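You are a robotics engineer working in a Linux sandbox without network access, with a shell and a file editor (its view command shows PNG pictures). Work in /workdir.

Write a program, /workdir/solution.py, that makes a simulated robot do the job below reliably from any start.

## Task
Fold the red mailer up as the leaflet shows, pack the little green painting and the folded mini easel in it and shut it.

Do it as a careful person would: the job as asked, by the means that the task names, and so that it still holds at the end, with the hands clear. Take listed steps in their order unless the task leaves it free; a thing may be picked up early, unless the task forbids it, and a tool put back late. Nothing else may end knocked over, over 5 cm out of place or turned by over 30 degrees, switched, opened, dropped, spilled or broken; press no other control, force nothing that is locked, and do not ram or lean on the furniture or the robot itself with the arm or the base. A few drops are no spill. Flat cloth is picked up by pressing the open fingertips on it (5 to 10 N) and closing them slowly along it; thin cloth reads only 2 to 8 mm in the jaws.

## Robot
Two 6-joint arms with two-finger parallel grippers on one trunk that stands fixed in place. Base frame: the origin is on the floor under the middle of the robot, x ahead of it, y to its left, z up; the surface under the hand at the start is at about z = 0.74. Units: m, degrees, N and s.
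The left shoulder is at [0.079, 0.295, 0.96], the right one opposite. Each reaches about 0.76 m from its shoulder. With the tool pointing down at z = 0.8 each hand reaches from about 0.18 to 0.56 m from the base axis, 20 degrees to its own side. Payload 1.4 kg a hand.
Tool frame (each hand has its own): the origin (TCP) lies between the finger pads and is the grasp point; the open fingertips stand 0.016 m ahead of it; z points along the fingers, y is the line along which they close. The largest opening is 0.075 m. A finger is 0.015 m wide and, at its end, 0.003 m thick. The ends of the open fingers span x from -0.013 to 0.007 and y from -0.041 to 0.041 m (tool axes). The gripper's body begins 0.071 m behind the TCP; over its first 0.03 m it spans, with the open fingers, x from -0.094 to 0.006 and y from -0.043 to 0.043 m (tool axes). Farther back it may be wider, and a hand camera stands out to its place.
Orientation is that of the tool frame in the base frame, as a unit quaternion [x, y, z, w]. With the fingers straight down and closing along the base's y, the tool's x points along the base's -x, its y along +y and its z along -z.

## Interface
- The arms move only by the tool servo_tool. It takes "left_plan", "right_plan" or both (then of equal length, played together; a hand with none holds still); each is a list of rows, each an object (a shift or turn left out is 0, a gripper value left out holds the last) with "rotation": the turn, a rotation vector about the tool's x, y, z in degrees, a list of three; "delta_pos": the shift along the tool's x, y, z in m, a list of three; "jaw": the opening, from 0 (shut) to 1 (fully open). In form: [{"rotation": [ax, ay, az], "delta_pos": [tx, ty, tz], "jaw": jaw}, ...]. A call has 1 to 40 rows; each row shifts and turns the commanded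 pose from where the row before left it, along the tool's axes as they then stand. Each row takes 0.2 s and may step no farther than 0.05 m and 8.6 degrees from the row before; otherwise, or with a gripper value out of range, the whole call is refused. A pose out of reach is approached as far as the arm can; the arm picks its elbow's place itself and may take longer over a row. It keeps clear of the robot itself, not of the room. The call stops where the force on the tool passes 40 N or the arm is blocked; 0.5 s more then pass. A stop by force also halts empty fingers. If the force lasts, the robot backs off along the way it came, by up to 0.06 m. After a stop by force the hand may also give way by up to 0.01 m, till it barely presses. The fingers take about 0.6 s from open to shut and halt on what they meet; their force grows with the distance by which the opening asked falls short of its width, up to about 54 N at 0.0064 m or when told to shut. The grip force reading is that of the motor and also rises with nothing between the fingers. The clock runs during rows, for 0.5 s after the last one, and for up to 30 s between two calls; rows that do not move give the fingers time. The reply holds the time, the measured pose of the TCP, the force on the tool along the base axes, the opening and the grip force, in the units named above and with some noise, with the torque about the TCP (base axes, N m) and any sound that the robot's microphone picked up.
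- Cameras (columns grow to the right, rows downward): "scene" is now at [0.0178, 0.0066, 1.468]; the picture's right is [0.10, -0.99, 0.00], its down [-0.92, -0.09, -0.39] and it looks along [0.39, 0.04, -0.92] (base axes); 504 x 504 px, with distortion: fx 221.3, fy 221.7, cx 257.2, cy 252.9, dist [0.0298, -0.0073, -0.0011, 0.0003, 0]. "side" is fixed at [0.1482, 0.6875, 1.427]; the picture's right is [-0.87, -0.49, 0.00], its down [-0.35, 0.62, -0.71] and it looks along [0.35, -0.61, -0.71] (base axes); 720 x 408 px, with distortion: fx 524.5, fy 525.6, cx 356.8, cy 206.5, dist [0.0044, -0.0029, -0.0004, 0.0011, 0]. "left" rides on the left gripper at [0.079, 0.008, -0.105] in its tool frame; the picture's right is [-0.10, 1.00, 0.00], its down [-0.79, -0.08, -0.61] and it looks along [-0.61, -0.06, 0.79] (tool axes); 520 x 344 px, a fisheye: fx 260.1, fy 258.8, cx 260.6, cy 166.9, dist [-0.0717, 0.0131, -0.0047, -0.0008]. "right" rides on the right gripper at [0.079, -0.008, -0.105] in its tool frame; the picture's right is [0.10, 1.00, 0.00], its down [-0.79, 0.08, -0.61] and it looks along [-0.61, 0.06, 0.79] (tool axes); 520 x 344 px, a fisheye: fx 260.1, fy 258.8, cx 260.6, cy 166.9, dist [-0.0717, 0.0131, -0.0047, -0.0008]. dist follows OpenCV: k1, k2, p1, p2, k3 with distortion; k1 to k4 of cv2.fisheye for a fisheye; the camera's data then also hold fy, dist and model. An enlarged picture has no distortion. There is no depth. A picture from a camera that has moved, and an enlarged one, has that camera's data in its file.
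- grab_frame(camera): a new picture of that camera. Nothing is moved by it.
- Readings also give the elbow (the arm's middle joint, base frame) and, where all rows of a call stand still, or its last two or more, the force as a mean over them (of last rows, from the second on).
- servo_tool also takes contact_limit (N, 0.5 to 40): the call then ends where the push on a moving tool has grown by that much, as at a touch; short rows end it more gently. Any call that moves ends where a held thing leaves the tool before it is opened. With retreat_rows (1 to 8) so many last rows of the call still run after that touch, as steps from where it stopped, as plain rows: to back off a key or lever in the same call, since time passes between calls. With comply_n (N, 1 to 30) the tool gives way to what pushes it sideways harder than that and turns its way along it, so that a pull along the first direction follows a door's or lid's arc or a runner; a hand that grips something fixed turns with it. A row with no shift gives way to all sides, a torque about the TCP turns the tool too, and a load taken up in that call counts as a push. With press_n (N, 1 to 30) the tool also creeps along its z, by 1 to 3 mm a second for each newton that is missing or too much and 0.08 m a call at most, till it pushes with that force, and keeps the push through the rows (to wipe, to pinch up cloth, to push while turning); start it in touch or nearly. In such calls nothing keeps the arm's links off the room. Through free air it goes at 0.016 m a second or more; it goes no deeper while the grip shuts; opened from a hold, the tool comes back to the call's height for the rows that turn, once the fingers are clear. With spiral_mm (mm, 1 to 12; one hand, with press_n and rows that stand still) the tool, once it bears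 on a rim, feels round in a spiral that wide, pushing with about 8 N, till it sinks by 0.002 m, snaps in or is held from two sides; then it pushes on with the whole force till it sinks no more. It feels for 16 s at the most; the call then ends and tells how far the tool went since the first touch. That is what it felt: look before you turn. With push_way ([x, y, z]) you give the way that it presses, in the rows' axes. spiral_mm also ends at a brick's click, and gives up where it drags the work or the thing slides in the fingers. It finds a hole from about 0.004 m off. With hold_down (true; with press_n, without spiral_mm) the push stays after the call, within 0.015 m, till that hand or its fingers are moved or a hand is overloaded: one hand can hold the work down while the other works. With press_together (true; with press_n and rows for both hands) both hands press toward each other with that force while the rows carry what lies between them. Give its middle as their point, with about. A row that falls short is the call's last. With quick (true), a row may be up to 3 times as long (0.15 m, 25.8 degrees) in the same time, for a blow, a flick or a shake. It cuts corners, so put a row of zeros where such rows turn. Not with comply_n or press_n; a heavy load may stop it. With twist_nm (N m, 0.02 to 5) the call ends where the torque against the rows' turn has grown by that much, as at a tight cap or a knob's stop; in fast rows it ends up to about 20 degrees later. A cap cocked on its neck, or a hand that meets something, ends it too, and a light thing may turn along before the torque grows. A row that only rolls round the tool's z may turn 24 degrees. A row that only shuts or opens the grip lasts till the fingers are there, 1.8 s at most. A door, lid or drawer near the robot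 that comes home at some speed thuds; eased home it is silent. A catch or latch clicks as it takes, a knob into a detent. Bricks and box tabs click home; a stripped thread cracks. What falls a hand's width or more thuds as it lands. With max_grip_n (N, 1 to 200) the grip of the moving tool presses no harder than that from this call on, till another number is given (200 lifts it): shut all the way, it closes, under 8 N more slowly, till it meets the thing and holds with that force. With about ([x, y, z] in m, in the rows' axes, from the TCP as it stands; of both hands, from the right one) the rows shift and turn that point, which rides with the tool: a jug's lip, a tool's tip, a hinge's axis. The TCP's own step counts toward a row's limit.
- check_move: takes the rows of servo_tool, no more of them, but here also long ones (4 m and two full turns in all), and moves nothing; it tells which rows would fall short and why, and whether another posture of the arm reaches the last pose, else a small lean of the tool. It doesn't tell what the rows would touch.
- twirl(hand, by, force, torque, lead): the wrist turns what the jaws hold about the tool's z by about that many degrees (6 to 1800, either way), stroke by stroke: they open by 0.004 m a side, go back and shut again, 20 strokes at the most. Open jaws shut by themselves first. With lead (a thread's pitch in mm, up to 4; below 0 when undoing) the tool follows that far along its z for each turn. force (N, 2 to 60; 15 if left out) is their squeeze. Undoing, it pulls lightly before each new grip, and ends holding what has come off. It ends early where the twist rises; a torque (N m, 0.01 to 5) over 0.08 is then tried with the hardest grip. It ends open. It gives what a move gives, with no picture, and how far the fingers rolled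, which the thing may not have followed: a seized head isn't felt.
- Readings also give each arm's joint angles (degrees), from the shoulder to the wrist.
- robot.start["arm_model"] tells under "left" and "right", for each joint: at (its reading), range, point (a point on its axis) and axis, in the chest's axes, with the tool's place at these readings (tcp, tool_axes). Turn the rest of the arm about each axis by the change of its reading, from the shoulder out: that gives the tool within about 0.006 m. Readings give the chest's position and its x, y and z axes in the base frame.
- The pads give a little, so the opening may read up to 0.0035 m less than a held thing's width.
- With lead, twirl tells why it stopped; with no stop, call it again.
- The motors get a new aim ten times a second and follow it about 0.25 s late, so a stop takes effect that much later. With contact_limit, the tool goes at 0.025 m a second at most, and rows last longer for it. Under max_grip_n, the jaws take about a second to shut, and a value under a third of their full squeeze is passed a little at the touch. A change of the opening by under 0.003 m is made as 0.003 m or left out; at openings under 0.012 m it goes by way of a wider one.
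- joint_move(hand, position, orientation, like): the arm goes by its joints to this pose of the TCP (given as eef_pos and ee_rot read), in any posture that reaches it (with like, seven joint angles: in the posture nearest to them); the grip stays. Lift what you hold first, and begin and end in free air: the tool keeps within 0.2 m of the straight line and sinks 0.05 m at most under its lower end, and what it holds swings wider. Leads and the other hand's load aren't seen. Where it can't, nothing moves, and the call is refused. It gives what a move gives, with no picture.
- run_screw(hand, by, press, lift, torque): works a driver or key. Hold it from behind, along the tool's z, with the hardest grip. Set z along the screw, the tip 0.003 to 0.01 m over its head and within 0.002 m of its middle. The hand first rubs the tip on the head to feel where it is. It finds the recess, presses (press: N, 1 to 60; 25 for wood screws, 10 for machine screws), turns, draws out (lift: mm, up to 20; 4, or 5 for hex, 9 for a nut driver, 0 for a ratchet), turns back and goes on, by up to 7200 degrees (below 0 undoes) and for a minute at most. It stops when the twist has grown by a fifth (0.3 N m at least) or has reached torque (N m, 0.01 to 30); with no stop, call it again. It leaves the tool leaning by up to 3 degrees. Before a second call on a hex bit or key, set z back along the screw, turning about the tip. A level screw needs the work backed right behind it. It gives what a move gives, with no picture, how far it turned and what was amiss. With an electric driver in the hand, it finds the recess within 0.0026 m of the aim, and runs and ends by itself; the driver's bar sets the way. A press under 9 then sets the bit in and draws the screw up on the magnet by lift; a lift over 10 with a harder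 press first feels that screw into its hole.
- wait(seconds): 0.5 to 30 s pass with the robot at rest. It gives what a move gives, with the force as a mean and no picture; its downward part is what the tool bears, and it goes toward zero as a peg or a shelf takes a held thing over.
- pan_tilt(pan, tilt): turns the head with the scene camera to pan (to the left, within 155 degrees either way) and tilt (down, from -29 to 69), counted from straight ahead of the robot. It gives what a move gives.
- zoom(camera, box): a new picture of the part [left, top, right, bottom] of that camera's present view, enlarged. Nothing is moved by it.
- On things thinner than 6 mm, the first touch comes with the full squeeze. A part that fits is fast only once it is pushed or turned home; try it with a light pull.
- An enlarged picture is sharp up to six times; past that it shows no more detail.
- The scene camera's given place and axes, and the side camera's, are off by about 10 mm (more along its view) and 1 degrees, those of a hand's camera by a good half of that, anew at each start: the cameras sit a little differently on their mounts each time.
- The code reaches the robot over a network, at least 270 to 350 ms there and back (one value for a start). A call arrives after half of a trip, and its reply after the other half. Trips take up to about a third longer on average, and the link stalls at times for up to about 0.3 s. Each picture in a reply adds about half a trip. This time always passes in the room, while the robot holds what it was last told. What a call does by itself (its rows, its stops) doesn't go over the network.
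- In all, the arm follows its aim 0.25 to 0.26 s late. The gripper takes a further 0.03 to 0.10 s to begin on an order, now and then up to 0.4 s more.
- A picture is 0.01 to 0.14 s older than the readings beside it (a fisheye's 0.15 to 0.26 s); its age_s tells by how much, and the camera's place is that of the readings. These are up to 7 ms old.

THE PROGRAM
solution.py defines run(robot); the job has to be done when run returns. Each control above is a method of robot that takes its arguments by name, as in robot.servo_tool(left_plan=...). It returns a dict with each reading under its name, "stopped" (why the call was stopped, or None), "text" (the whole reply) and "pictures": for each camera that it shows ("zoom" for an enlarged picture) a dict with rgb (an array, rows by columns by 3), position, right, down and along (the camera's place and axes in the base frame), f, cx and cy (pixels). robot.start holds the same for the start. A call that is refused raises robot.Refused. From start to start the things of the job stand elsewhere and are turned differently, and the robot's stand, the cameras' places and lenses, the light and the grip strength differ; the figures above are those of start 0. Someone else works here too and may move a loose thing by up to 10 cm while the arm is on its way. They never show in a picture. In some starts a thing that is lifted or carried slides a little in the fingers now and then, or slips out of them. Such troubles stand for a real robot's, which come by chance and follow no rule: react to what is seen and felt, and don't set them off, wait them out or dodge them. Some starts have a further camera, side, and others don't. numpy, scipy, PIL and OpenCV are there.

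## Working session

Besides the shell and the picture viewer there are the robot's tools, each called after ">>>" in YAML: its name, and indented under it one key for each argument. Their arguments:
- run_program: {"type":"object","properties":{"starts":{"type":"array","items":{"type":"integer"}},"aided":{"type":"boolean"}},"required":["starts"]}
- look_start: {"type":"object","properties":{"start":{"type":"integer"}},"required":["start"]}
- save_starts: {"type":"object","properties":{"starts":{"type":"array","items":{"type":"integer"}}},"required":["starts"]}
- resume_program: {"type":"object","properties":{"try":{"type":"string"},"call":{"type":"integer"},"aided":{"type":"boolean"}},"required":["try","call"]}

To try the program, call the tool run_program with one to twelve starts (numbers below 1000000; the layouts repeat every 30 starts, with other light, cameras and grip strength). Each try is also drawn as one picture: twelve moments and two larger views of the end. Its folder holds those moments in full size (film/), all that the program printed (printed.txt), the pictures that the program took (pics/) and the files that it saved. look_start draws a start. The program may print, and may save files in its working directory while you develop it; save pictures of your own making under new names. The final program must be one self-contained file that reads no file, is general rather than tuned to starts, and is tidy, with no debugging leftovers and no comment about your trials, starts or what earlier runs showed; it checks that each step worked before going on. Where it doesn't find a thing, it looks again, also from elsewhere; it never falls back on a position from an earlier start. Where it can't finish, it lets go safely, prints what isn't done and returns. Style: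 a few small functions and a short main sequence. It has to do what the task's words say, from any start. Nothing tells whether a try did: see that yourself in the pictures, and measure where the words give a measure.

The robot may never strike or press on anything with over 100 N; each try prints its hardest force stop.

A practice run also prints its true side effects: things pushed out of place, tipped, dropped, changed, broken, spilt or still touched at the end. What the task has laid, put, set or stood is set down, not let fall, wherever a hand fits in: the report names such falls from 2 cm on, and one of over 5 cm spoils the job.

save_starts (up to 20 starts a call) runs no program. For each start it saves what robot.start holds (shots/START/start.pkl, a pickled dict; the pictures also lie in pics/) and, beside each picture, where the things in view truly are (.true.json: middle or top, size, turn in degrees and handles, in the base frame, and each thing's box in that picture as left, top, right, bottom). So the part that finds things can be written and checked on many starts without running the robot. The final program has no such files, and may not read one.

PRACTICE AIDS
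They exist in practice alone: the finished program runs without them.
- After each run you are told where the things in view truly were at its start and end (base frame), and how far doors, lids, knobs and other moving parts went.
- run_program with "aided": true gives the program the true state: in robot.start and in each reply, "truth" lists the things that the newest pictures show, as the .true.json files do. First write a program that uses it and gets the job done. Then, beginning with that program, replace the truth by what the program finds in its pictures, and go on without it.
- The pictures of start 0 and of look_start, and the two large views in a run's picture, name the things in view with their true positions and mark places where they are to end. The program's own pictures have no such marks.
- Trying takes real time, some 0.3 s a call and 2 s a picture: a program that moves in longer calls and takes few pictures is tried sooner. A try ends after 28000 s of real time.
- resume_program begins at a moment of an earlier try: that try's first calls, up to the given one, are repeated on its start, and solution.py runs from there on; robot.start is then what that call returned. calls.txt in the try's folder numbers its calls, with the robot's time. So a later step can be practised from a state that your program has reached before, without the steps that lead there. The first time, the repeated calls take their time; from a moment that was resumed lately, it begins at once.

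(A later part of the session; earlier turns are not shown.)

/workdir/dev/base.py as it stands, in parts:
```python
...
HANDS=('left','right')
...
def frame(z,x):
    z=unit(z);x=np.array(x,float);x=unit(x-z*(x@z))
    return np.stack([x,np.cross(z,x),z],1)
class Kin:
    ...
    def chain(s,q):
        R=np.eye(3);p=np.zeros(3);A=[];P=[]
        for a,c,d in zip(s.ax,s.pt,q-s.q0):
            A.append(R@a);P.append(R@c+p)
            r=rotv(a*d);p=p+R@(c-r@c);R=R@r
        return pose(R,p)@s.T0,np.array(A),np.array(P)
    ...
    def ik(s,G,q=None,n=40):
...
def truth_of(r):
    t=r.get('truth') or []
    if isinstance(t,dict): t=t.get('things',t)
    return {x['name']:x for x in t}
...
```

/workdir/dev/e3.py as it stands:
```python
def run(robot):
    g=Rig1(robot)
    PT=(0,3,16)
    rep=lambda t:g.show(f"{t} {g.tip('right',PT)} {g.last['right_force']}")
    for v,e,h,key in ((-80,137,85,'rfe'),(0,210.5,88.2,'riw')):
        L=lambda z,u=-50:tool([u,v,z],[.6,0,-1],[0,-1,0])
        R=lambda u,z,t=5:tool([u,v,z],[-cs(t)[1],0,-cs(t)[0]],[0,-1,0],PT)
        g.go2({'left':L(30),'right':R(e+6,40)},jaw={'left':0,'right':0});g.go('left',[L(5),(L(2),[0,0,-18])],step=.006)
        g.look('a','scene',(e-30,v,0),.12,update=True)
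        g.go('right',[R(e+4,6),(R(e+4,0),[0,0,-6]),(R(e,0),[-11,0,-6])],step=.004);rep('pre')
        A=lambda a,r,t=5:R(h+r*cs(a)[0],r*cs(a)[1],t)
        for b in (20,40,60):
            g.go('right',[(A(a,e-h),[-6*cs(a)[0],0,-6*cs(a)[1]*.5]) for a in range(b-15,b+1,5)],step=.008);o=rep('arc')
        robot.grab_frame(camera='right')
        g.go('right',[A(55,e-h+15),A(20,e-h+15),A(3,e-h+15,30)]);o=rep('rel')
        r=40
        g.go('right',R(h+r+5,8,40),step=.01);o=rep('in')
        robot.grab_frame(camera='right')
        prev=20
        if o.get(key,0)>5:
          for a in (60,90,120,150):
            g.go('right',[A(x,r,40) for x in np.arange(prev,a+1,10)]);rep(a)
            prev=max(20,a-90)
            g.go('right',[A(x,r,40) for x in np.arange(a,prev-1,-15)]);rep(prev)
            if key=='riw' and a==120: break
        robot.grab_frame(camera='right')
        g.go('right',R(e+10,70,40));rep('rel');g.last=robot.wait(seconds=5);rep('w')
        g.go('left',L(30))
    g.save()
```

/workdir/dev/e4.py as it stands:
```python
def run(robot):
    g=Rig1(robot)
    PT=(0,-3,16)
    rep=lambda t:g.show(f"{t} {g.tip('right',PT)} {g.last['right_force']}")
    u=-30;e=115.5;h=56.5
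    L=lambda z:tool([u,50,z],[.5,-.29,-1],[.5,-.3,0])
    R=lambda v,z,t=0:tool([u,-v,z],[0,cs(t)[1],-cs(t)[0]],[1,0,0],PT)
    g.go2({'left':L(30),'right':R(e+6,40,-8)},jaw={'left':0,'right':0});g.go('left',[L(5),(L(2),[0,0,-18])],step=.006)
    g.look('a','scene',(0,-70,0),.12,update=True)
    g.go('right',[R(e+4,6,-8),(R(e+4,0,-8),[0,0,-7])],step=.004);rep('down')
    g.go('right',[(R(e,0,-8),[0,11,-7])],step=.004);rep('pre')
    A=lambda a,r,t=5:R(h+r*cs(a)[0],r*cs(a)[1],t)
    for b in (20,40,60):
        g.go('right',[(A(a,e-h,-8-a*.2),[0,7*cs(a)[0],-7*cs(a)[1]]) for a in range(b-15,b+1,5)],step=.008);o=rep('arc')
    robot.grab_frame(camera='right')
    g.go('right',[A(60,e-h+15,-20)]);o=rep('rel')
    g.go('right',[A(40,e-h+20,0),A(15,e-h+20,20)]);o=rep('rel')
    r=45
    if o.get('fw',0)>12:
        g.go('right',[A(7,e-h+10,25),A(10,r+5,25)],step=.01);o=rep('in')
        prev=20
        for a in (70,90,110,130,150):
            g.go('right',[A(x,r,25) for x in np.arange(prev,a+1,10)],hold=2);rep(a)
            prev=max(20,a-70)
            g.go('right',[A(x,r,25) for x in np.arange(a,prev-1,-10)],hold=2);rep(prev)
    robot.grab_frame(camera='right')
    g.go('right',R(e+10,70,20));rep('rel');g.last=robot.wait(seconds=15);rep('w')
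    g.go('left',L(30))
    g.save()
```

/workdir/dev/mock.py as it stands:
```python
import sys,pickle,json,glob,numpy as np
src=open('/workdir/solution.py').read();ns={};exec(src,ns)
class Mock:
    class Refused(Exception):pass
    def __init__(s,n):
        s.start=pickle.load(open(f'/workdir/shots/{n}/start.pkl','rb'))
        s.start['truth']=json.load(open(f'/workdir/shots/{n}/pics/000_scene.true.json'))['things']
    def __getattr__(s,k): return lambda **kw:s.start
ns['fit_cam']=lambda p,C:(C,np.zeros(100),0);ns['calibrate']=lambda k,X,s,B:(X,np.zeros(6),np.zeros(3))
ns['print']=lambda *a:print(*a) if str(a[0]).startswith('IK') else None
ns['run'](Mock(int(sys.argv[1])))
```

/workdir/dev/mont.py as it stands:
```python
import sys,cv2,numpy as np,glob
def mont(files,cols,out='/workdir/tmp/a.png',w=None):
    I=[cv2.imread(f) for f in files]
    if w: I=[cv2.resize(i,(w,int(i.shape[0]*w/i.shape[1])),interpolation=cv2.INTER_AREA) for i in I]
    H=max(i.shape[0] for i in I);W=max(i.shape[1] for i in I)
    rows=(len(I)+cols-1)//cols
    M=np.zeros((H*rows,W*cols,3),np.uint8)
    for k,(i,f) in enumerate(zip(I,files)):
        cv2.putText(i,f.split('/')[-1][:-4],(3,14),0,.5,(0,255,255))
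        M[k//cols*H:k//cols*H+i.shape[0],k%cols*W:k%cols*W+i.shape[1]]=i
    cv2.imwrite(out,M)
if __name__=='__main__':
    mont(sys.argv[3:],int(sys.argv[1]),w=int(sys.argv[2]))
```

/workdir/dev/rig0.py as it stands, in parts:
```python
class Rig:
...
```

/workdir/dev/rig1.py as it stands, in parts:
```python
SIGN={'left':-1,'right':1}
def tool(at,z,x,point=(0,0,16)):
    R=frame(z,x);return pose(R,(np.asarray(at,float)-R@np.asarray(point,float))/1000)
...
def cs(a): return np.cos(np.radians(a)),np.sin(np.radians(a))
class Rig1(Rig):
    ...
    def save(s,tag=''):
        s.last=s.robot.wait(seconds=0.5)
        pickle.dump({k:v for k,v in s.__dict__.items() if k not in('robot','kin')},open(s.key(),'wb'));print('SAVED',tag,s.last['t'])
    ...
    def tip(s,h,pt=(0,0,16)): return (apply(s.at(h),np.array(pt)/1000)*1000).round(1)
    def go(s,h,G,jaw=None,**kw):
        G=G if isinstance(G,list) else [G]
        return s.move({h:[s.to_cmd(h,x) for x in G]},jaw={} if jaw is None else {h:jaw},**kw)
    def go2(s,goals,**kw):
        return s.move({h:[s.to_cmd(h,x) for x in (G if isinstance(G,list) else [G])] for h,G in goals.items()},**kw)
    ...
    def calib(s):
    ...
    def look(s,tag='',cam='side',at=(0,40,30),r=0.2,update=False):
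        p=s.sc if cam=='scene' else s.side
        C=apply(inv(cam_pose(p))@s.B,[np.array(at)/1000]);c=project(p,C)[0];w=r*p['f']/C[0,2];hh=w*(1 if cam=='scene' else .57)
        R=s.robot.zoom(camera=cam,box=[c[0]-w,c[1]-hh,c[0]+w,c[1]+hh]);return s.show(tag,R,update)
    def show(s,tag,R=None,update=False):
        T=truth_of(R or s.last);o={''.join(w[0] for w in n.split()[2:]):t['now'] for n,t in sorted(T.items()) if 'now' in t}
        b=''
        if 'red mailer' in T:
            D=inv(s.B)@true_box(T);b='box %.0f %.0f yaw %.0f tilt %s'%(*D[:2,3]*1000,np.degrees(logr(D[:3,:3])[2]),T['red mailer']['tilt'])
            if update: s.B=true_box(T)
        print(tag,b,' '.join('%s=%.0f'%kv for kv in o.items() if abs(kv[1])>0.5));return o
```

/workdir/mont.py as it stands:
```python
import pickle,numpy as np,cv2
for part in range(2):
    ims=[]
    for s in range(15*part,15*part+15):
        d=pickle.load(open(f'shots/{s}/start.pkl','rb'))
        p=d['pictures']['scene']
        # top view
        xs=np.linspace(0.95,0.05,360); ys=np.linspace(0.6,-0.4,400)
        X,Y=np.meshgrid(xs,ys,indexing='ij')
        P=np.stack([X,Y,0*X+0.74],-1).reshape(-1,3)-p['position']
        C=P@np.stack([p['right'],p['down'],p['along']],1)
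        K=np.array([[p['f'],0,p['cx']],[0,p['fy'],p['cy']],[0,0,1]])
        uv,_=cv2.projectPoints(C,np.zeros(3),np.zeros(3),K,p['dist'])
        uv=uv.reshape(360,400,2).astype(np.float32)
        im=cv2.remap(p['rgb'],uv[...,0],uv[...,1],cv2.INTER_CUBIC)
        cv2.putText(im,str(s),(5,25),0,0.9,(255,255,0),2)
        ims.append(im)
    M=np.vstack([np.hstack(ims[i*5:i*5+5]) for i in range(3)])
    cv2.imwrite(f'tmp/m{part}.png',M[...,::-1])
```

```bash
cd /workdir; cat >> dev/rig1.py <<'E'
def arm_balls(kin,q):
    P=kin.chain(q)[2];t=np.linspace(0,1,9)[:,None]
    return np.vstack([P[i]*(1-t)+P[i+1]*t for i in (1,2,3,4)]),np.repeat([.062,.062,.05,.05],9)
def arm_gap(g):
    (a,r),(b,_)=[arm_balls(g.kin[h],g.kin[h].ik(g.cmd[h])[0]) for h in HANDS]
    return (np.linalg.norm(a[:,None]-b[None],axis=2)-r[:,None]-r[None]).min()
_move=Rig.move
def _m(s,*a,**k):
    r=_move(s,*a,**k);d=arm_gap(s)
    if d<.012: print('IK gap',round(d*1000),[s.cmd[h][:3,3] for h in HANDS])
    return r
Rig.move=_m
E
sed -i 's/tool(\[u,50,z\],\[.5,-.29,-1\],\[.5,-.3,0\])/tool([u,70,z],[.7,0,-1],[0,-1,0])/; s/u=-30;/u=35;/' dev/e4.py
./mk dev/e4.py; python3 dev/mock.py 14
```

```text
IK gap -2 [array([ 0.4627, -0.0193,  0.7831]), array([ 0.2711, -0.0016,  0.7963])]
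IK gap -9 [array([0.4613, 0.    , 0.7279]), array([ 0.2711, -0.0016,  0.7963])]
IK gap 0 [array([0.4613, 0.    , 0.7279]), array([ 0.2745, -0.0005,  0.7522])]
IK gap -3 [array([0.4613, 0.    , 0.7279]), array([0.3075, 0.0024, 0.7524])]
IK gap -14 [array([0.4613, 0.    , 0.7279]), array([ 0.3   , -0.0007,  0.7735])]
IK gap -29 [array([0.4613, 0.    , 0.7279]), array([ 0.3096, -0.0021,  0.7888])]
IK gap -43 [array([0.4613, 0.    , 0.7279]), array([ 0.3231, -0.0044,  0.8   ])]
IK gap -42 [array([0.4613, 0.    , 0.7279]), array([ 0.3022, -0.006 ,  0.8201])]
```

```bash
cd /workdir; cat > dev/e4.py <<'E'
def run(robot):
    g=Rig1(robot)
    PT=(0,3,16)
    rep=lambda t:g.show(f"{t} {g.tip('right',PT)} {g.last['right_force']}")
    v=-80;e=137;h=85
    L=lambda z:tool([-50,v,z],[.6,0,-1],[0,-1,0])
    R=lambda u,z,t=0:tool([u,v,z],[-cs(t)[1],0,-cs(t)[0]],[0,-1,0],PT)
    g.go2({'left':L(30),'right':R(e+6,40,-8)},jaw={'left':0,'right':0});g.go('left',[L(5),(L(2),[0,0,-18])],step=.006)
    g.look('a','scene',(90,-70,0),.12,update=True)
    g.go('right',[R(e+5,6,-8),(R(e+5,0,-8),[0,0,-7])],step=.004);rep('down')
    g.go('right',[(R(e,0,-8),[-11,0,-7])],step=.004);rep('pre')
    A=lambda a,r,t=5:R(h+r*cs(a)[0],r*cs(a)[1],t)
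    for b in (20,40,60):
        g.go('right',[(A(a,e-h,-8),[-7*cs(a)[0],0,-7*cs(a)[1]]) for a in range(b-15,b+1,5)],step=.008);o=rep('arc')
    robot.grab_frame(camera='right')
    g.go('right',[A(60,e-h+15,-8)]);o=rep('rel')
    g.go('right',[A(40,e-h+20,0),A(15,e-h+20,20)]);o=rep('rel')
    r=40
    if o.get('rfe',0)>12:
        g.go('right',[A(7,e-h+10,25),A(10,r+5,25)],step=.01);o=rep('in')
        prev=20
        for a in (70,90,110,130,150):
            g.go('right',[A(x,r,25) for x in np.arange(prev,a+1,10)],hold=2);rep(a)
            prev=max(20,a-70)
            g.go('right',[A(x,r,25) for x in np.arange(a,prev-1,-10)],hold=2);rep(prev)
    robot.grab_frame(camera='right')
    g.go('right',R(e+10,70,20));rep('rel');g.last=robot.wait(seconds=15);rep('w')
    g.go('left',L(30))
    g.save()
E
./mk dev/e4.py; python3 dev/mock.py 14; python3 -c "
exec(open('dev/base.py').read());print(frame([0,0,-1],[0,-1,0]))"
```

```text
[[ 0. -1.  0.]
 [-1. -0.  0.]
 [ 0. -0. -1.]]
```

>>> resume_program:
  try: "009_start14"
  call: 28
  aided: true

```text
start 14: the program ran to its end; ended at 131 s after 27 calls; force stops 0; side effects: none; picture: runs/023_start14/film.png
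truly, at the start (base frame, m): red mailer middle [0.397, 0.016, 0.741], turned -98.0 degrees; little green painting middle [0.405, -0.271, 0.748], turned 179.0 degrees; red mailer inside top [0.401, 0.016, 0.743], turned -98.0 degrees; folded mini easel middle [0.51, -0.235, 0.749], turned -61.0 degrees; drain hopper middle [0.335, 0.54, 0.765], turned -90.0 degrees; red mailer right inner wall middle [0.37, -0.165, 0.741], turned to 0.0 degrees (shut 90.0, open 0.0); catch beaker middle [0.335, 0.315, 0.775], turned -90.0 degrees; red mailer right wall top middle [0.375, -0.133, 0.741], turned to 0.0 degrees (shut 90.0, open 0.0); thumb nut middle [0.431, 0.315, 0.757], turned -90.0 degrees; red mailer right outer wall middle [0.38, -0.1, 0.741], turned to -0.0 degrees (shut 90.0, open 0.0); thumb nut middle [0.483, 0.315, 0.757], turned -90.0 degrees; spacer tube middle [0.529, 0.315, 0.787], turned -90.0 degrees; red mailer right back ear middle [0.465, -0.104, 0.741], turned to 0.0 degrees (shut 90.0, open 0.0); red mailer right front ear middle [0.297, -0.08, 0.741], turned to -0.0 degrees (shut 90.0, open 0.0); peg board middle [0.505, 0.315, 0.753], turned -90.0 degrees; spacer tube middle [0.579, 0.315, 0.787], turned -90.0 degrees
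truly, at the end (base frame, m): red mailer middle [0.397, 0.016, 0.742], turned -98.0 degrees; little green painting middle [0.405, -0.271, 0.748], turned 179.0 degrees; red mailer inside top [0.401, 0.016, 0.743], turned -98.0 degrees; folded mini easel middle [0.51, -0.235, 0.749], turned -61.0 degrees; red mailer left front ear middle [0.329, 0.137, 0.742], turned to 0.0 degrees (shut 90.0, open 0.0); red mailer front wall middle [0.312, 0.029, 0.742], turned to 0.0 degrees (shut 90.0, open 0.0); red mailer right front ear middle [0.3, -0.06, 0.766], turned to 77.9 degrees (shut 90.0, open 0.0); red mailer left outer wall middle [0.414, 0.133, 0.742], turned to 0.0 degrees (shut 90.0, open 0.0); red mailer right wall top middle [0.375, -0.133, 0.742], turned to -0.0 degrees (shut 90.0, open 0.0); red mailer right inner wall middle [0.37, -0.165, 0.742], turned to -0.0 degrees (shut 90.0, open 0.0); red mailer right outer wall middle [0.379, -0.1, 0.742], turned to 0.0 degrees (shut 90.0, open 0.0); red mailer left wall top middle [0.419, 0.166, 0.742], turned to -0.0 degrees (shut 90.0, open 0.0); red mailer left inner wall middle [0.423, 0.198, 0.742], turned to -0.0 degrees (shut 90.0, open 0.0); red mailer left back ear middle [0.496, 0.113, 0.742], turned to -0.0 degrees (shut 90.0, open 0.0); red mailer back wall middle [0.482, 0.004, 0.742], turned to -0.0 degrees (shut 90.0, open 0.0); red mailer right back ear middle [0.464, -0.105, 0.742], turned to -0.0 degrees (shut 90.0, open 0.0)
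truly, parts that move: red mailer right inner wall turns from 90 (shut) to 0 (open) degrees: 0 at the start, 0 to 0 on the way, -0 at the end; red mailer right wall top turns from 90 (shut) to 0 (open) degrees: 0 at the start, 0 to 0 on the way, -0 at the end; red mailer right outer wall turns from 90 (shut) to 0 (open) degrees: -0 at the start, -0 to -0 on the way, 0 at the end; red mailer right back ear turns from 90 (shut) to 0 (open) degrees: 0 at the start, 0 to 0 on the way, -0 at the end; red mailer right front ear turns from 90 (shut) to 0 (open) degrees: -0 at the start, -0 to 147.4 on the way, 77.9 at the end; red mailer left inner wall turns from 90 (shut) to 0 (open) degrees: 0 at the start, 0 to 0 on the way, -0 at the end; red mailer left front ear turns from 90 (shut) to 0 (open) degrees: -0 at the start, -0 to -0 on the way, 0 at the end; red mailer left wall top turns from 90 (shut) to 0 (open) degrees: 0 at the start, 0 to 0 on the way, -0 at the end
a box 0 0 yaw 0 tilt 0 
down [142.3 -79.2  -0.5] [-1.6, -1.7, 3.9] box 0 0 yaw 0 tilt 0 
pre [133.6 -77.7  -0.1] [0.4, -7.6, 0.6] box 0 0 yaw 0 tilt 0 
arc [131.4 -77.6  16.3] [0.5, -3.9, -0.1] box 0 0 yaw 0 tilt 0 rfe=18
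arc [124.4 -77.4  31.3] [-0.7, -3.7, 0.7] box 0 0 yaw 0 tilt 0 rfe=36
arc [100.6 -73.3  42.9] [-2.3, -1.0, -0.1] box 0 0 yaw 0 tilt 0 rfe=17
rel [113.  -77.   56.7] [2.3, 1.8, -2.0] box 0 0 yaw 0 tilt 0 rfe=17
rel [162.  -83.1  17.6] [0.9, 0.3, 0.2] box 0 0 yaw 0 tilt 0 rfe=17
in [131.7 -80.8   8.3] [-2.3, -2.8, 1.4] box 0 0 yaw 0 tilt 0 rfe=17
70 [105.4 -81.6  34.4] [-0.5, -0.6, 0.1] box 0 0 yaw 0 tilt 0 rfe=61
20 [126.4 -82.1  14.1] [0.1, -0.8, 2.0] box 0 0 yaw 0 tilt 0 rfe=29
90 [ 87.8 -80.2  40.1] [-1.5, -2.9, -0.3] box 0 0 yaw 0 tilt 0 rfe=84
20 [123.8 -80.2  15.1] [-0.4, 0.6, 0.1] box 0 0 yaw 0 tilt 0 rfe=42
110 [ 72.5 -81.5  38.3] [-1.8, -1.7, 0.7] box 0 0 yaw 0 tilt 0 rfe=107
40 [117.1 -79.5  27.2] [0.4, 0.2, 1.8] box 0 0 yaw 0 tilt 0 rfe=55
130 [ 60.3 -81.3  31.8] [-1.3, -0.4, 1.1] box 0 0 yaw 0 tilt 0 rfe=128
60 [106.7 -80.8  32.8] [1.7, 1.3, -1.7] box 0 0 yaw 0 tilt 0 rfe=67
150 [ 52.6 -81.8  22.4] [-1.9, -1.8, 1.3] box 0 0 yaw 0 tilt 0 rfe=147
80 [ 92.8 -78.5  37.9] [2.5, 1.2, -1.5] box 0 0 yaw 0 tilt 0 rfe=78
rel [142.9 -76.9  70.8] [0.7, 0.9, -0.3] box 0 0 yaw 0 tilt 0 rfe=78
w [143.8 -77.9  70.9] [-0.5, 0.1, -0.4] box 0 0 yaw 0 tilt 0 rfe=78
SAVED  130.6
```

```bash
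cd /workdir; cat > dev/e6.py <<'E'
def run(robot):
    g=Rig1(robot)
    PT=(0,3,16)
    rep=lambda t:g.show(f"{t} {g.tip('right',PT)} {g.last['right_force']}")
    v=82;e=137;h=85
    L=lambda z,u=-50,v=30:tool([u,v,z],[.6,0,-1],[0,-1,0])
    R=lambda u,z,t=0,v=v:tool([u,v,z],[-cs(t)[1],0.25*(t<30),-cs(t)[0]],[0,-1,0],PT)
    g.go2({'left':L(30),'right':R(e+6,40,-8)},jaw={'left':0,'right':0});g.go('left',[L(5),(L(2),[0,0,-20])],step=.006)
    g.look('a','scene',(70,120,0),.14,update=True)
    g.go('right',[R(e+5,6,-8),(R(e+5,1,-8),[0,0,-7]),(R(e,1,-8),[-11,0,-7])],step=.004);rep('pre')
    A=lambda a,r,t=5:R(h+r*cs(a)[0],1+r*cs(a)[1],t)
    g.go('right',[(A(a,e-h,-8),[-6*cs(a)[0],0,-6*cs(a)[1]]) for a in range(5,51,5)],step=.008);o=rep('arc')
    g.go('right',[A(45,e-h+15,-8),R(e+15,25,58),R(e+5,8,58)]);o=rep('rel')
    g.go('left',[L(15),L(15,-50,-45),L(5,-50,-45),(L(2,-50,-45),[0,0,-20])],step=.01)
    g.go('right',[R(95,8,58)],step=.01);rep('in')
    g.go('right',[R(92,18,58),R(74,16,58)],step=.01);rep('up')
    robot.grab_frame(camera='side')
    W=lambda a,r:R(72,r*cs(a)[1]+4,58,56.5+r*cs(a)[0]+6)
    for a0,a1 in ((30,60),(60,90),(90,30)):
        g.go('right',[W(a,min(45,20+a/3)) for a in np.linspace(a0,a1,6)]);rep(a1)
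        robot.grab_frame(camera='side');g.look('a','scene',(70,120,0),.14)
    L2=lambda z:tool([-160,-10,z],[1,0,-1],[0,-1,0])
    g.go('left',[L(20,-50,-45),L2(20),L2(5),(L2(2),[0,0,-22])],step=.015)
    g.save()
    for a0,a1 in ((30,100),(100,130),(130,50),(50,160),(160,70)):
        g.go('right',[W(a,min(45,20+a/3)) for a in np.linspace(a0,a1,10)]);rep(a1)
    g.go('right',R(150,50,58,90));rep('out')
    robot.grab_frame(camera='side')
    g.save()
E
./mk dev/e6.py; python3 dev/mock.py 14
```

```text
(no output)
```

>>> resume_program:
  try: "009_start14"
  call: 28
  aided: true

```text
start 14: the program ran to its end; ended at 118 s after 29 calls; force stops 0; side effects: mailer left side is still touched; picture: runs/024_start14/film.png
truly, at the start (base frame, m): red mailer middle [0.397, 0.016, 0.741], turned -98.0 degrees; little green painting middle [0.405, -0.271, 0.748], turned 179.0 degrees; red mailer inside top [0.401, 0.016, 0.743], turned -98.0 degrees; folded mini easel middle [0.51, -0.235, 0.749], turned -61.0 degrees; drain hopper middle [0.335, 0.54, 0.765], turned -90.0 degrees; red mailer right inner wall middle [0.37, -0.165, 0.741], turned to 0.0 degrees (shut 90.0, open 0.0); catch beaker middle [0.335, 0.315, 0.775], turned -90.0 degrees; red mailer right wall top middle [0.375, -0.133, 0.741], turned to 0.0 degrees (shut 90.0, open 0.0); thumb nut middle [0.431, 0.315, 0.757], turned -90.0 degrees; red mailer right outer wall middle [0.38, -0.1, 0.741], turned to -0.0 degrees (shut 90.0, open 0.0); thumb nut middle [0.483, 0.315, 0.757], turned -90.0 degrees; spacer tube middle [0.529, 0.315, 0.787], turned -90.0 degrees; red mailer right back ear middle [0.465, -0.104, 0.741], turned to 0.0 degrees (shut 90.0, open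 0.0); red mailer right front ear middle [0.297, -0.08, 0.741], turned to -0.0 degrees (shut 90.0, open 0.0); peg board middle [0.505, 0.315, 0.753], turned -90.0 degrees; spacer tube middle [0.579, 0.315, 0.787], turned -90.0 degrees
truly, at the end (base frame, m): red mailer middle [0.402, 0.036, 0.742], turned -83.0 degrees; little green painting middle [0.405, -0.271, 0.748], turned 179.0 degrees; red mailer inside top [0.406, 0.037, 0.743], turned -83.0 degrees; folded mini easel middle [0.51, -0.235, 0.749], turned -61.0 degrees; red mailer left wall top middle [0.384, 0.186, 0.741], turned to 0.9 degrees (shut 90.0, open 0.0); red mailer left inner wall middle [0.38, 0.218, 0.742], turned to -0.0 degrees (shut 90.0, open 0.0); red mailer left outer wall middle [0.388, 0.153, 0.741], turned to -0.1 degrees (shut 90.0, open 0.0); red mailer right inner wall middle [0.424, -0.146, 0.742], turned to -0.0 degrees (shut 90.0, open 0.0); red mailer left back ear middle [0.473, 0.156, 0.742], turned to 0.0 degrees (shut 90.0, open 0.0); red mailer right wall top middle [0.421, -0.114, 0.742], turned to -0.0 degrees (shut 90.0, open 0.0); red mailer right outer wall middle [0.417, -0.081, 0.742], turned to 0.3 degrees (shut 90.0, open 0.0); red mailer right back ear middle [0.5, -0.062, 0.745], turned to 9.2 degrees (shut 90.0, open 0.0); red mailer left front ear middle [0.305, 0.135, 0.742], turned to 0.2 degrees (shut 90.0, open 0.0); thumb nut middle [0.431, 0.315, 0.757], turned -90.0 degrees; thumb nut middle [0.483, 0.315, 0.757], turned -90.0 degrees; catch beaker middle [0.335, 0.315, 0.775], turned -90.0 degrees
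truly, parts that move: red mailer right inner wall turns from 90 (shut) to 0 (open) degrees: 0 at the start, 0 to 0 on the way, -0 at the end; red mailer right wall top turns from 90 (shut) to 0 (open) degrees: 0 at the start, 0 to 0 on the way, -0 at the end; red mailer right outer wall turns from 90 (shut) to 0 (open) degrees: -0 at the start, -0 to 0.7 on the way, 0.3 at the end; red mailer right back ear turns from 90 (shut) to 0 (open) degrees: 0 at the start, 0 to 9.2 on the way, 9.2 at the end; red mailer right front ear turns from 90 (shut) to 0 (open) degrees: -0 at the start, -0 to 0.1 on the way, 0.1 at the end; red mailer left inner wall turns from 90 (shut) to 0 (open) degrees: 0 at the start, 0 to 0 on the way, -0 at the end; red mailer left front ear turns from 90 (shut) to 0 (open) degrees: -0 at the start, -0 to 0.2 on the way, 0.2 at the end; red mailer left wall top turns from 90 (shut) to 0 (open) degrees: 0 at the start, 0 to 0.9 on the way, 0.9 at the end
a box 0 0 yaw 0 tilt 0 
pre [132.7  77.9  -0.3] [-4.1, -9.5, 1.9] box 0 0 yaw 0 tilt 0 
arc [108.1  83.9  36.6] [-1.3, -0.6, -1.8] box 0 0 yaw 0 tilt 0 rbe=8
rel [144.1  79.8   7.2] [-1.3, 0.0, 0.9] box 0 0 yaw 0 tilt 0 rbe=8
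in [107.5  97.5   2. ] [1.6, -17.3, 7.2] box -12 2 yaw 7 tilt 0 rbe=2 row=1
up [ 88.6 106.8   3.7] [4.3, -13.3, 2.0] box -21 0 yaw 13 tilt 0 rbe=2
60 [73.4 89.5 34.6] [0.4, 0.4, -1.4] box -22 1 yaw 15 tilt 0 rbe=9 row=1
a box -22 1 yaw 15 tilt 0 rbe=9 row=1
90 [73.8 61.4 45.8] [1.7, 0.3, -1.5] box -22 1 yaw 15 tilt 0 rbe=9 row=1
a box -22 1 yaw 15 tilt 0 rbe=9 row=1
30 [72.8 88.6 19.3] [-2.6, -0.1, 1.8] box -22 1 yaw 15 tilt 0 rbe=9 row=1
a box -22 1 yaw 15 tilt 0 rbe=9 row=1
SAVED  99.7
100 [73.9 52.5 45.6] [2.4, -1.2, -2.0] box -21 2 yaw 15 tilt 0 lwt=1 rbe=9
130 [73.  32.1 38.8] [1.9, -0.3, -0.4] box -21 2 yaw 15 tilt 0 lwt=1 rbe=9
50 [71.6 87.  33.5] [-2.0, 0.5, 0.9] box -21 2 yaw 15 tilt 0 lwt=1 rbe=9
160 [72.8 17.9 22.3] [1.3, -1.0, 1.2] box -21 2 yaw 15 tilt 0 lwt=1 rbe=9
70 [72.  80.1 45.6] [-1.8, 0.7, 1.1] box -21 2 yaw 15 tilt 0 lwt=1 rbe=9
out [149.3  94.6  48.6] [-2.4, 1.7, 0.6] box -21 2 yaw 15 tilt 0 lwt=1 rbe=9
SAVED  117.5
```

```bash
cd /workdir; d=$(ls -d runs/* | tail -1); python3 dev/mont.py 2 0 $d/pics/*side.png; grep wait $d/calls.txt
```

```text
28 58.0 s wait
49 99.7 s wait
57 117.5 s wait
```

View /workdir/tmp/a.png

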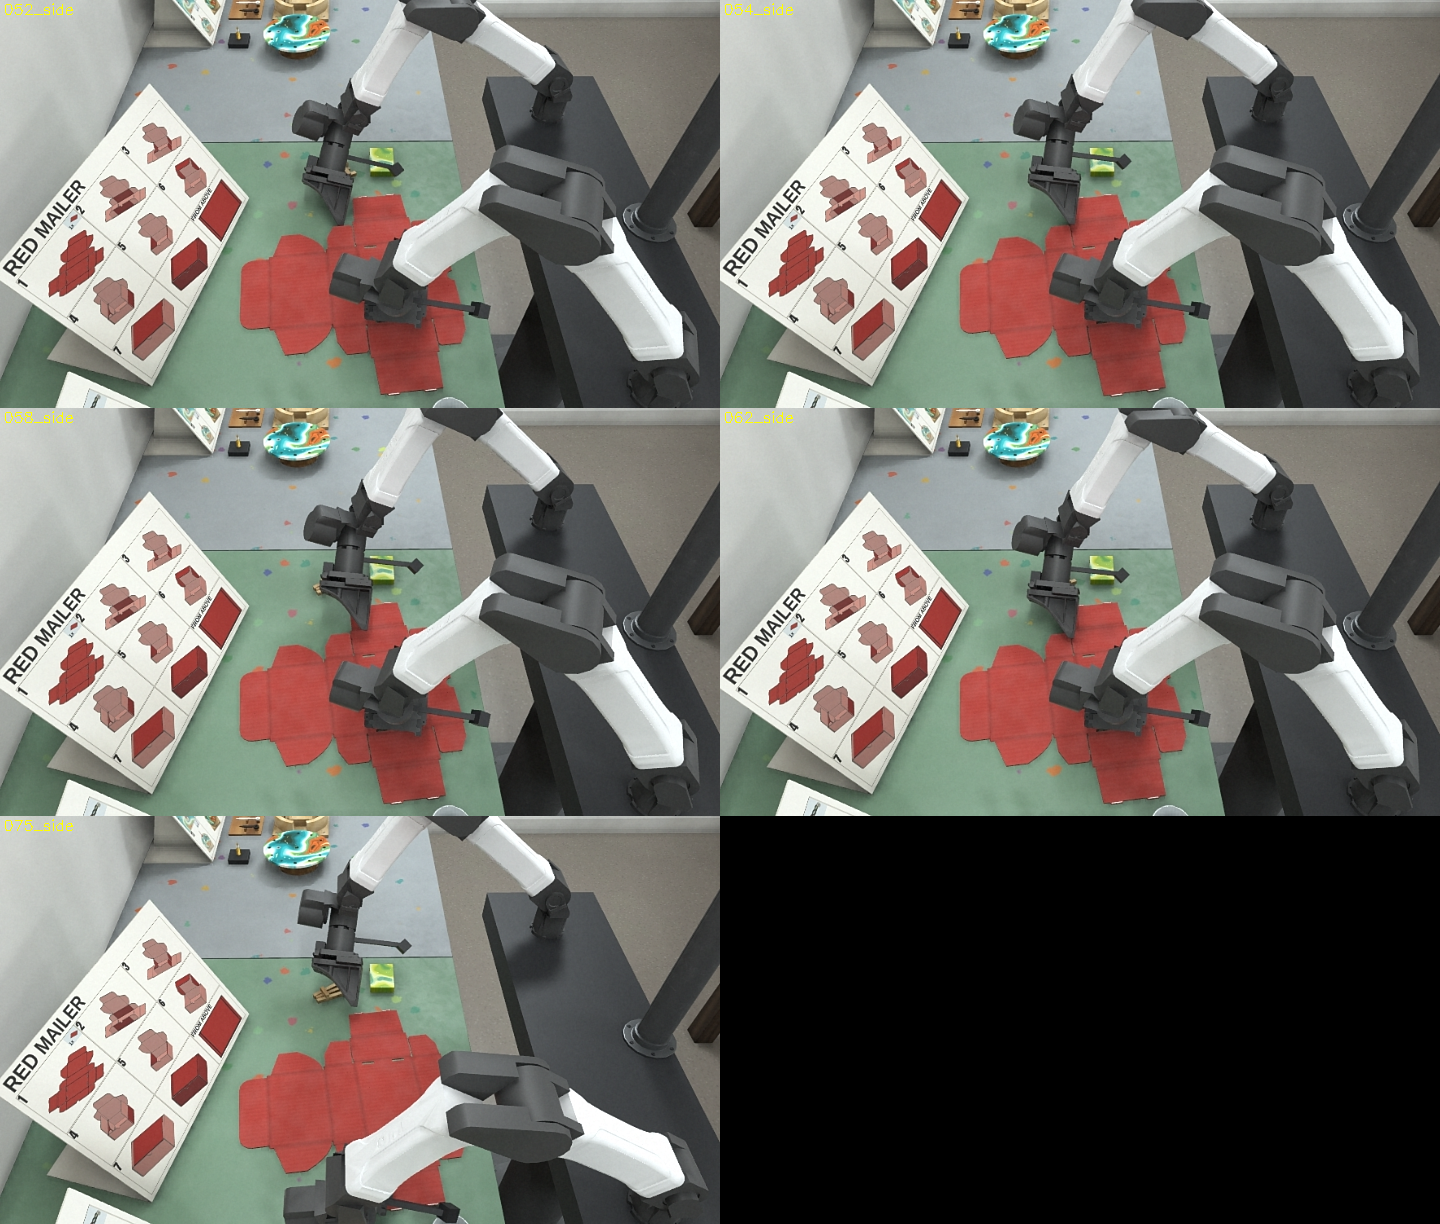

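```bash
cd /workdir; cat > dev/e7.py <<'E'
def pry(g,h,v,e,hg,key,tilt=-8,N=6,down=7,follow=0,step=.008,lean=0,jaw=0,top=50):
    k=SIGN[h];o='left' if h=='right' else 'right'
    PT=(0,3*k,16)
    L=lambda z:tool([-40*k,v*.6,z],[.6*k,0,-1],[0,-1,0])
    R=lambda u,z,t=tilt:tool([u*k,v,z],[-k*cs(t)[1],lean,-cs(t)[0]],[0,-1,0],PT)
    g.go2({o:L(25),h:R(e+6,30)},jaw={o:0,h:jaw},step=.045)
    g.go2({o:[L(5),(L(2),[0,0,-20])],h:[R(e+5,6),(R(e+5,0),[0,0,-down])]},step=.008);z0=g.tip(h,PT)[2]
    g.go(h,[(R(e,0),[-k*(N+down*.7),0,-down])],step=.004);t=g.tip(h,PT)
    A=lambda a,r:R(hg+r*cs(a)[0],r*cs(a)[1],tilt-follow*a)
    s=''
    for b in (10,20,35,50):
        g.go(h,[(A(a,e-hg),[-k*N*cs(a)[0],0,-N*cs(a)[1]]) for a in range(b-5-5*(b>20),b+1,5)],step=step)
        th=truth_of(g.last).get(key,{'now':-9})['now'];tt=g.tip(h,PT)
        s+=' %.0f(%.1f)'%(th,(tt[2]-z0-1.4)*cs(th)[0]-(abs(tt[0])-abs(t[0])+e-hg)*cs(th)[1])
    g.go(h,[A(45,e-hg+15)]);g.go2({h:R(e+15,60),o:L(40)})
    print(key[11:],dict(tilt=tilt,N=N,down=down,follow=follow,step=step,lean=lean),'z0',z0,'pre',t,s,'rest',truth_of(g.last).get(key,{'now':-9})['now'])
SETS=[dict(tilt=0,N=3),dict(tilt=-8,N=3),dict(tilt=-8,N=6),dict(tilt=-8,N=6,follow=.5),dict(tilt=-20,N=6),dict(tilt=0,N=10,down=12)]
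def run(robot):
    g=Rig1(robot);S=iter(SETS)
    for h in ('right','left'):
        for v,e,hg,key in ((-80,137,85,'front ear'),(80,137,85,'back ear'),(0,210.5,154,'inner wall')):
            g.look('a','scene',(70*SIGN[h],0,0),.17,update=True)
            try: pry(g,h,v,e,hg,f'red mailer {h} {key}',**next(S))
            except RuntimeError as ex: print(ex);return
E
./mk dev/e7.py; python3 dev/mock.py 14
```

```text
IK left 0.013 [ 27.  82.  17.  88. 109.  20.] [-122.1811   80.       49.4861]
IK left 0.004 [ 27.  88.   4.  88. 109.  20.] [-119.1163   80.       52.8307]
IK left 0.006 [ 27.  91.   2.  88. 109.  20.] [-115.7717   80.       55.8955]
IK left 0.011 [ 26.  81.  15.  88. 109.  19.] [-129.7229   80.       63.4373]
```

```bash
cd /workdir; sed -i 's/dict(tilt=-20,N=6)/dict(tilt=-20,N=6,lean=.1)/' dev/e7.py; ./mk dev/e7.py; python3 dev/mock.py 14
```

```text
(no output)
```

>>> resume_program:
  try: "009_start14"
  call: 28
  aided: true

```text
start 14: the program ran to its end; ended at 154 s after 60 calls; force stops 0; side effects: none; picture: runs/025_start14/film.png
truly, at the start (base frame, m): red mailer middle [0.397, 0.016, 0.741], turned -98.0 degrees; little green painting middle [0.405, -0.271, 0.748], turned 179.0 degrees; red mailer inside top [0.401, 0.016, 0.743], turned -98.0 degrees; folded mini easel middle [0.51, -0.235, 0.749], turned -61.0 degrees; drain hopper middle [0.335, 0.54, 0.765], turned -90.0 degrees; red mailer right inner wall middle [0.37, -0.165, 0.741], turned to 0.0 degrees (shut 90.0, open 0.0); catch beaker middle [0.335, 0.315, 0.775], turned -90.0 degrees; red mailer right wall top middle [0.375, -0.133, 0.741], turned to 0.0 degrees (shut 90.0, open 0.0); thumb nut middle [0.431, 0.315, 0.757], turned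 -90.0 degrees; red mailer right outer wall middle [0.38, -0.1, 0.741], turned to -0.0 degrees (shut 90.0, open 0.0); thumb nut middle [0.483, 0.315, 0.757], turned -90.0 degrees; spacer tube middle [0.529, 0.315, 0.787], turned -90.0 degrees; red mailer right back ear middle [0.465, -0.104, 0.741], turned to 0.0 degrees (shut 90.0, open 0.0); red mailer right front ear middle [0.297, -0.08, 0.741], turned to -0.0 degrees (shut 90.0, open 0.0); peg board middle [0.505, 0.315, 0.753], turned -90.0 degrees; spacer tube middle [0.579, 0.315, 0.787], turned -90.0 degrees
truly, at the end (base frame, m): red mailer middle [0.397, 0.016, 0.742], turned -98.0 degrees; little green painting middle [0.405, -0.271, 0.748], turned 179.0 degrees; red mailer inside top [0.401, 0.015, 0.743], turned -98.0 degrees; folded mini easel middle [0.51, -0.235, 0.749], turned -61.0 degrees; red mailer left inner wall middle [0.424, 0.197, 0.743], turned to 0.6 degrees (shut 90.0, open 0.0); red mailer right outer wall middle [0.38, -0.101, 0.742], turned to 0.1 degrees (shut 90.0, open 0.0); thumb nut middle [0.431, 0.315, 0.757], turned -90.0 degrees; red mailer left wall top middle [0.419, 0.165, 0.742], turned to 1.5 degrees (shut 90.0, open 0.0); thumb nut middle [0.483, 0.315, 0.757], turned -90.0 degrees; red mailer back wall middle [0.482, 0.003, 0.742], turned to -0.0 degrees (shut 90.0, open 0.0); red mailer right back ear middle [0.465, -0.105, 0.742], turned to 1.4 degrees (shut 90.0, open 0.0); red mailer right wall top middle [0.375, -0.133, 0.742], turned to 0.2 degrees (shut 90.0, open 0.0); red mailer front wall middle [0.312, 0.028, 0.742], turned to 0.1 degrees (shut 90.0, open 0.0); red mailer right front ear middle [0.297, -0.08, 0.742], turned to 0.1 degrees (shut 90.0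, open 0.0); peg board middle [0.505, 0.315, 0.753], turned -90.0 degrees; spacer tube middle [0.529, 0.315, 0.787], turned -90.0 degrees
truly, parts that move: red mailer right inner wall turns from 90 (shut) to 0 (open) degrees: 0 at the start, -0.5 to 14.5 on the way, -0.5 at the end; red mailer right wall top turns from 90 (shut) to 0 (open) degrees: 0 at the start, 0 to 15.2 on the way, 0.2 at the end; red mailer right outer wall turns from 90 (shut) to 0 (open) degrees: -0 at the start, -0 to 5.8 on the way, 0.1 at the end; red mailer right back ear turns from 90 (shut) to 0 (open) degrees: 0 at the start, 0 to 14.3 on the way, 1.4 at the end; red mailer right front ear turns from 90 (shut) to 0 (open) degrees: -0 at the start, -0.1 to 7 on the way, 0.1 at the end; red mailer left inner wall turns from 90 (shut) to 0 (open) degrees: 0 at the start, 0 to 11.5 on the way, 0.6 at the end; red mailer left front ear turns from 90 (shut) to 0 (open) degrees: -0 at the start, -0 to 48.4 on the way, 20.3 at the end; red mailer left wall top turns from 90 (shut) to 0 (open) degrees: 0 at the start, 0 to 11.8 on the way, 1.5 at the end
a box 0 0 yaw 0 tilt 0 
right front ear {'tilt': 0, 'N': 3, 'down': 7, 'follow': 0, 'step': 0.008, 'lean': 0} z0 -0.6 pre [134.2 -77.3  -0. ]  7(-0.2) 0(15.1) 0(26.9) 0(37.8) rest 0.1
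a box -2 -0 yaw -1 tilt 0 
right back ear {'tilt': -8, 'N': 3, 'down': 7, 'follow': 0, 'step': 0.008, 'lean': 0} z0 -2.2 pre [133.6  79.5  -2. ]  9(-0.2) 14(0.3) 1(26.2) 1(38.0) rest 1.4
a box -1 -0 yaw 0 tilt 0 rbe=1
right inner wall {'tilt': -8, 'N': 6, 'down': 7, 'follow': 0, 'step': 0.008, 'lean': 0} z0 -1.1 pre [208.3   1.2  -1.4]  2(5.1) 5(10.8) 8(21.1) 14(27.7) rest -0.5
a box 0 0 yaw 0 tilt 0 rbe=1
left front ear {'tilt': -8, 'N': 6, 'down': 7, 'follow': 0.5, 'step': 0.008, 'lean': 0} z0 -0.7 pre [-132.6  -78.6   -1.2]  10(-1.5) 21(-1.5) 35(-1.6) 48(-1.3) rest 20.3
a box 1 0 yaw 1 tilt 0 lfe=20 rbe=1
left back ear {'tilt': -20, 'N': 6, 'down': 7, 'follow': 0, 'step': 0.008, 'lean': 0.1} z0 -0.7 pre [-131.5   78.1   -1. ]  3(0.4) 12(0.3) 26(0.2) 10(29.5) rest 10.1
a box 1 0 yaw 0 tilt 0 lbe=10 rbe=1
left inner wall {'tilt': 0, 'N': 10, 'down': 12, 'follow': 0, 'step': 0.008, 'lean': 0} z0 -1.8 pre [-204.8   -0.4   -1.5]  4(4.4) 5(9.7) 12(17.2) 1(37.3) rest 0.6
```

```bash
cd /workdir; python3 - <<'E'
import json,glob
for n in range(30):
    T={}
    for f in glob.glob(f'shots/{n}/pics/*.true.json'):
        for t in json.load(open(f))['things']: T.setdefault(t['name'],t)
    f=lambda k:('%4.0f %4.0f %4.0f'%(T[k]['centre'][0]*1000,T[k]['centre'][1]*1000,T[k]['yaw']) if k in T else '      ?       ')
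    print('%2d'%n,'|',f('red mailer'),'|',f('little green painting'),'|',f('folded mini easel'),'|',f('catch beaker'))
E
```

```text
 0 |  389  192 -138 |  347 -110  -13 |  502 -123 -153 |  335  465  -90
 1 |  300   62  -66 |  330 -217  172 |  509  -91  114 |       ?       
 2 |  495  261  -75 |  464  -78  -67 |  581  -82  -31 |  435  515  -90
 3 |  398  115  -72 |  334 -217   57 |  616 -110 -168 |  335  365  -90
 4 |  392  179  -72 |  411 -176 -127 |  686  -47  -78 |       ?       
 5 |  384  215  -75 |  294  -11  -44 |  467  -94  -11 |       ?       
 6 |  366  111  -90 |  324 -174   96 |  523 -134  -38 |       ?       
 7 |  374   71  -69 |  409 -216  157 |  616 -144  -81 |       ?       
 8 |  522  159  149 |  355 -166  -46 |  646  -95  149 |  335  415  -90
 9 |  374  127 -101 |  402 -157   43 |  514  -90   87 |       ?       
10 |  473  159  -95 |  449 -148   38 |  646  -89 -153 |       ?       
11 |  429   31  -59 |  661 -153 -136 |  363 -212 -133 |  385  365  -90
12 |  404   97  -74 |  337 -159  163 |  527 -196 -141 |       ?       
13 |  462  108  -71 |  419 -216  -75 |  533 -232  112 |  385  365  -90
14 |  397   16  -98 |  405 -271  179 |  510 -235  -61 |  335  315  -90
15 |  504  153  -69 |  420 -125  120 |  513 -128    6 |  385  465  -90
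16 |  383  153  -73 |  588 -130 -179 |  408 -134   75 |       ?       
17 |  390   97 -169 |  296 -206  -31 |  437 -234  113 |       ?       
18 |  317   87  -98 |  511 -301 -161 |  404 -207 -170 |       ?       
19 |  424   86  -69 |  396 -156   66 |  658 -111 -142 |  385  415  -90
20 |  406  198  -82 |  284  -76 -156 |  466  -81  -99 |  285  465  -90
21 |  445  240  -67 |  680   -9  -74 |  381  -58   41 |  385  515  -90
22 |  458  242  -58 |  327   71 -116 |  468  -71 -104 |  335  515  -90
23 |  477   85   19 |  408 -145 -145 |  538 -124 -174 |       ?       
24 |  405  209 -117 |  563 -115    3 |  536  -13  -83 |       ?       
25 |  417  146 -119 |  474 -160  -94 |  636 -119 -175 |  335  415  -90
26 |  479  -42   28 |  405 -289 -106 |  592 -230   96 |  335  315  -90
27 |  460  263 -105 |  465   -2  -82 |  626   -4  -88 |  385  515  -90
28 |  451  143  -94 |  535 -204   55 |  655 -156  100 |       ?       
29 |  443   -4  -86 |  659 -191   83 |  664 -301  -21 |       ?       
```

```bash
cd /workdir; python3 - <<'E'
s=open('dev/e7.py').read()
i=s.index('SETS=');j=s.index('def run')
s=s[:i]+'''SETS={366:[dict(follow=.5),dict(follow=.5,N=3),dict(follow=.5),dict(follow=.5,tilt=0),dict(follow=.5,tilt=0,lean=.3),dict(follow=.8,N=9)],
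374:[dict(follow=.5,step=.03),dict(follow=.5,lean=.3),dict(follow=.5,tilt=-15,N=9),dict(follow=.25,N=9),dict(follow=.5,lean=.1,N=9),dict(follow=.5,jaw=1,tilt=-3)],
397:[dict(follow=.5,down=12),dict(follow=.5,lean=.3,N=9),dict(follow=.8),dict(follow=.5,lean=-.2),dict(follow=.5,lean=.3,down=4),dict(follow=.5,lean=.3)]}
SETS[374][5]=dict(follow=.5,tilt=-3,N=12)
'''+s[j:].replace('iter(SETS)','iter(SETS[round(g.B[0,3]*1000)]);g.calib()').replace("g.look('a'","g.look(''")
open('dev/e7.py','w').write(s)
E
sed -i "s/        print(tag,b,' '.join/        tag and print(tag,b,' '.join/" dev/rig1.py
./mk dev/e7.py; for s in 6 9 14; do python3 dev/mock.py $s; echo; done
```

```text
IK right 0.011 [ 55.  76.   8.  88.  95. -18.] [ 20.      -1.5921 135.9206]
IK right 0.017 [46. 79.  2. 88. 98. 18.] [ 40.      66.8621 125.6893]
IK right 0.013 [ 55.  68.  50.  88. 108.  60.] [112.2267 -80.      54.887 ]
IK gap 7 [array([0.3195, 0.1769, 0.7403]), array([0.2945, 0.0211, 0.78  ])]
IK right 0.009 [ 36.  92.   2.  88. 100.  37.] [135.5339  80.      25.2945]
IK right 0.013 [ 37.  91.   2.  88. 102.  38.] [133.8432  80.      29.6784]
IK right 0.022 [ 38.  91.   2.  88. 104.  39.] [131.7729  80.      33.929 ]
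IK right 0.032 [ 38.  91.   2.  88. 106.  40.] [129.3347  80.      38.0135]
IK right 0.04 [ 39.  90.   2.  88. 108.  41.] [126.5431  80.      41.9003]
IK right 0.049 [ 40.  90.   2.  88. 109.  43.] [123.4155  80.      45.5589]
IK right 0.057 [ 41.  90.   2.  88. 111.  44.] [119.9716  80.      48.9605]
IK right 0.066 [ 41.  90.   2.  88. 112.  46.] [116.2338  80.      52.0782]
IK right 0.074 [ 42.  90.   2.  88. 114.  47.] [112.2267  80.      54.887 ]
IK right 0.068 [ 41.  89.   2.  88. 113.  45.] [126.8404  80.      62.6848]

IK right 0.025 [55. 77.  6. 88. 95. -7.] [ 20.      -1.5921 135.9206]
IK right 0.019 [46. 80.  2. 88. 99. 29.] [ 40.      66.8621 125.6893]
IK right 0.005 [ 55.  68.  50.  88. 101.  69.] [119.9716 -80.      48.9605]
IK right 0.051 [ 56.  73.  38.  88. 101.  70.] [116.2338 -80.      52.0782]
IK right 0.087 [ 56.  83.  17.  88. 102.  71.] [112.2267 -80.      54.887 ]
IK gap -15 [array([0.3438, 0.1994, 0.7396]), array([0.329 , 0.1212, 0.7626])]
IK right 0.032 [ 55.  68.  47.  88. 102.  69.] [126.8404 -80.      62.6848]
IK right 0.057 [ 44.  82.  17.  88. 118.  54.] [123.706   75.4024  44.9498]
IK right 0.024 [ 45.  89.   3.  88. 119.  55.] [120.2884  75.4024  48.3647]
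IK right 0.042 [ 46.  89.   3.  88. 121.  57.] [116.5763  75.4024  51.4968]
IK right 0.056 [ 46.  89.   2.  88. 122.  58.] [112.5943  75.4024  54.321 ]
IK right 0.039 [ 45.  88.   3.  88. 121.  56.] [127.1829  75.4024  62.1034]
IK right 0.012 [ 44.  68.  52.  88. 109.  60.] [190.5617   0.      51.1447]
IK right 0.053 [ 44.  72.  42.  88. 110.  61.] [186.5914   0.      54.4715]
IK right 0.169 [ 45.  75.  31.  88. 111.  63.] [182.331    0.      57.4666]
IK right 0.037 [ 44.  68.  50.  88. 111.  61.] [197.198    0.      65.0781]

IK gap 12 [array([0.3574, 0.0892, 0.7366]), array([ 0.3084, -0.0695,  0.785 ])]
IK right 0.012 [ 34.  67.  60.  88. 123.  54.] [180.4346   0.      56.217 ]
```

```bash
cd /workdir; python3 - <<'E'
s=open('dev/e7.py').read()
s=s.replace('iter(SETS[round(g.B[0,3]*1000)])','iter(list(SETS.values())[ticket()%3])').replace('follow=.8','follow=.7')
s+='''
def ticket():
    import os
    for i in range(100):
        try: os.mkdir(f'/workdir/tmp/ticket{i}');return i
        except FileExistsError: pass
'''
open('dev/e7.py','w').write(s)
E
./mk dev/e7.py; for s in 14 14 14; do python3 dev/mock.py $s; echo; done; rmdir tmp/ticket*
```

```text
IK gap 12 [array([0.3574, 0.0892, 0.7366]), array([ 0.3084, -0.0695,  0.785 ])]
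IK right 0.024 [ 29.  85.  13.  88. 110.  40.] [123.4155  80.      45.5589]
IK right 0.062 [ 30.  75.  34.  81. 112.  41.] [119.9716  80.      48.9605]
IK right 0.077 [ 30.  76.  31.  81. 113.  43.] [116.2338  80.      52.0782]
IK right 0.064 [ 31.  90.   2.  88. 115.  44.] [112.2267  80.      54.887 ]
IK right 0.07 [ 29.  72.  36.  83. 114.  41.] [126.8404  80.      62.6848]

IK gap 12 [array([0.3574, 0.0892, 0.7366]), array([ 0.3084, -0.0695,  0.785 ])]
IK left 0.002 [ 32.  88.   7.  88. 122.  25.] [-112.27     78.4079   54.8204]

IK gap 12 [array([0.3574, 0.0892, 0.7366]), array([ 0.3084, -0.0695,  0.785 ])]
```

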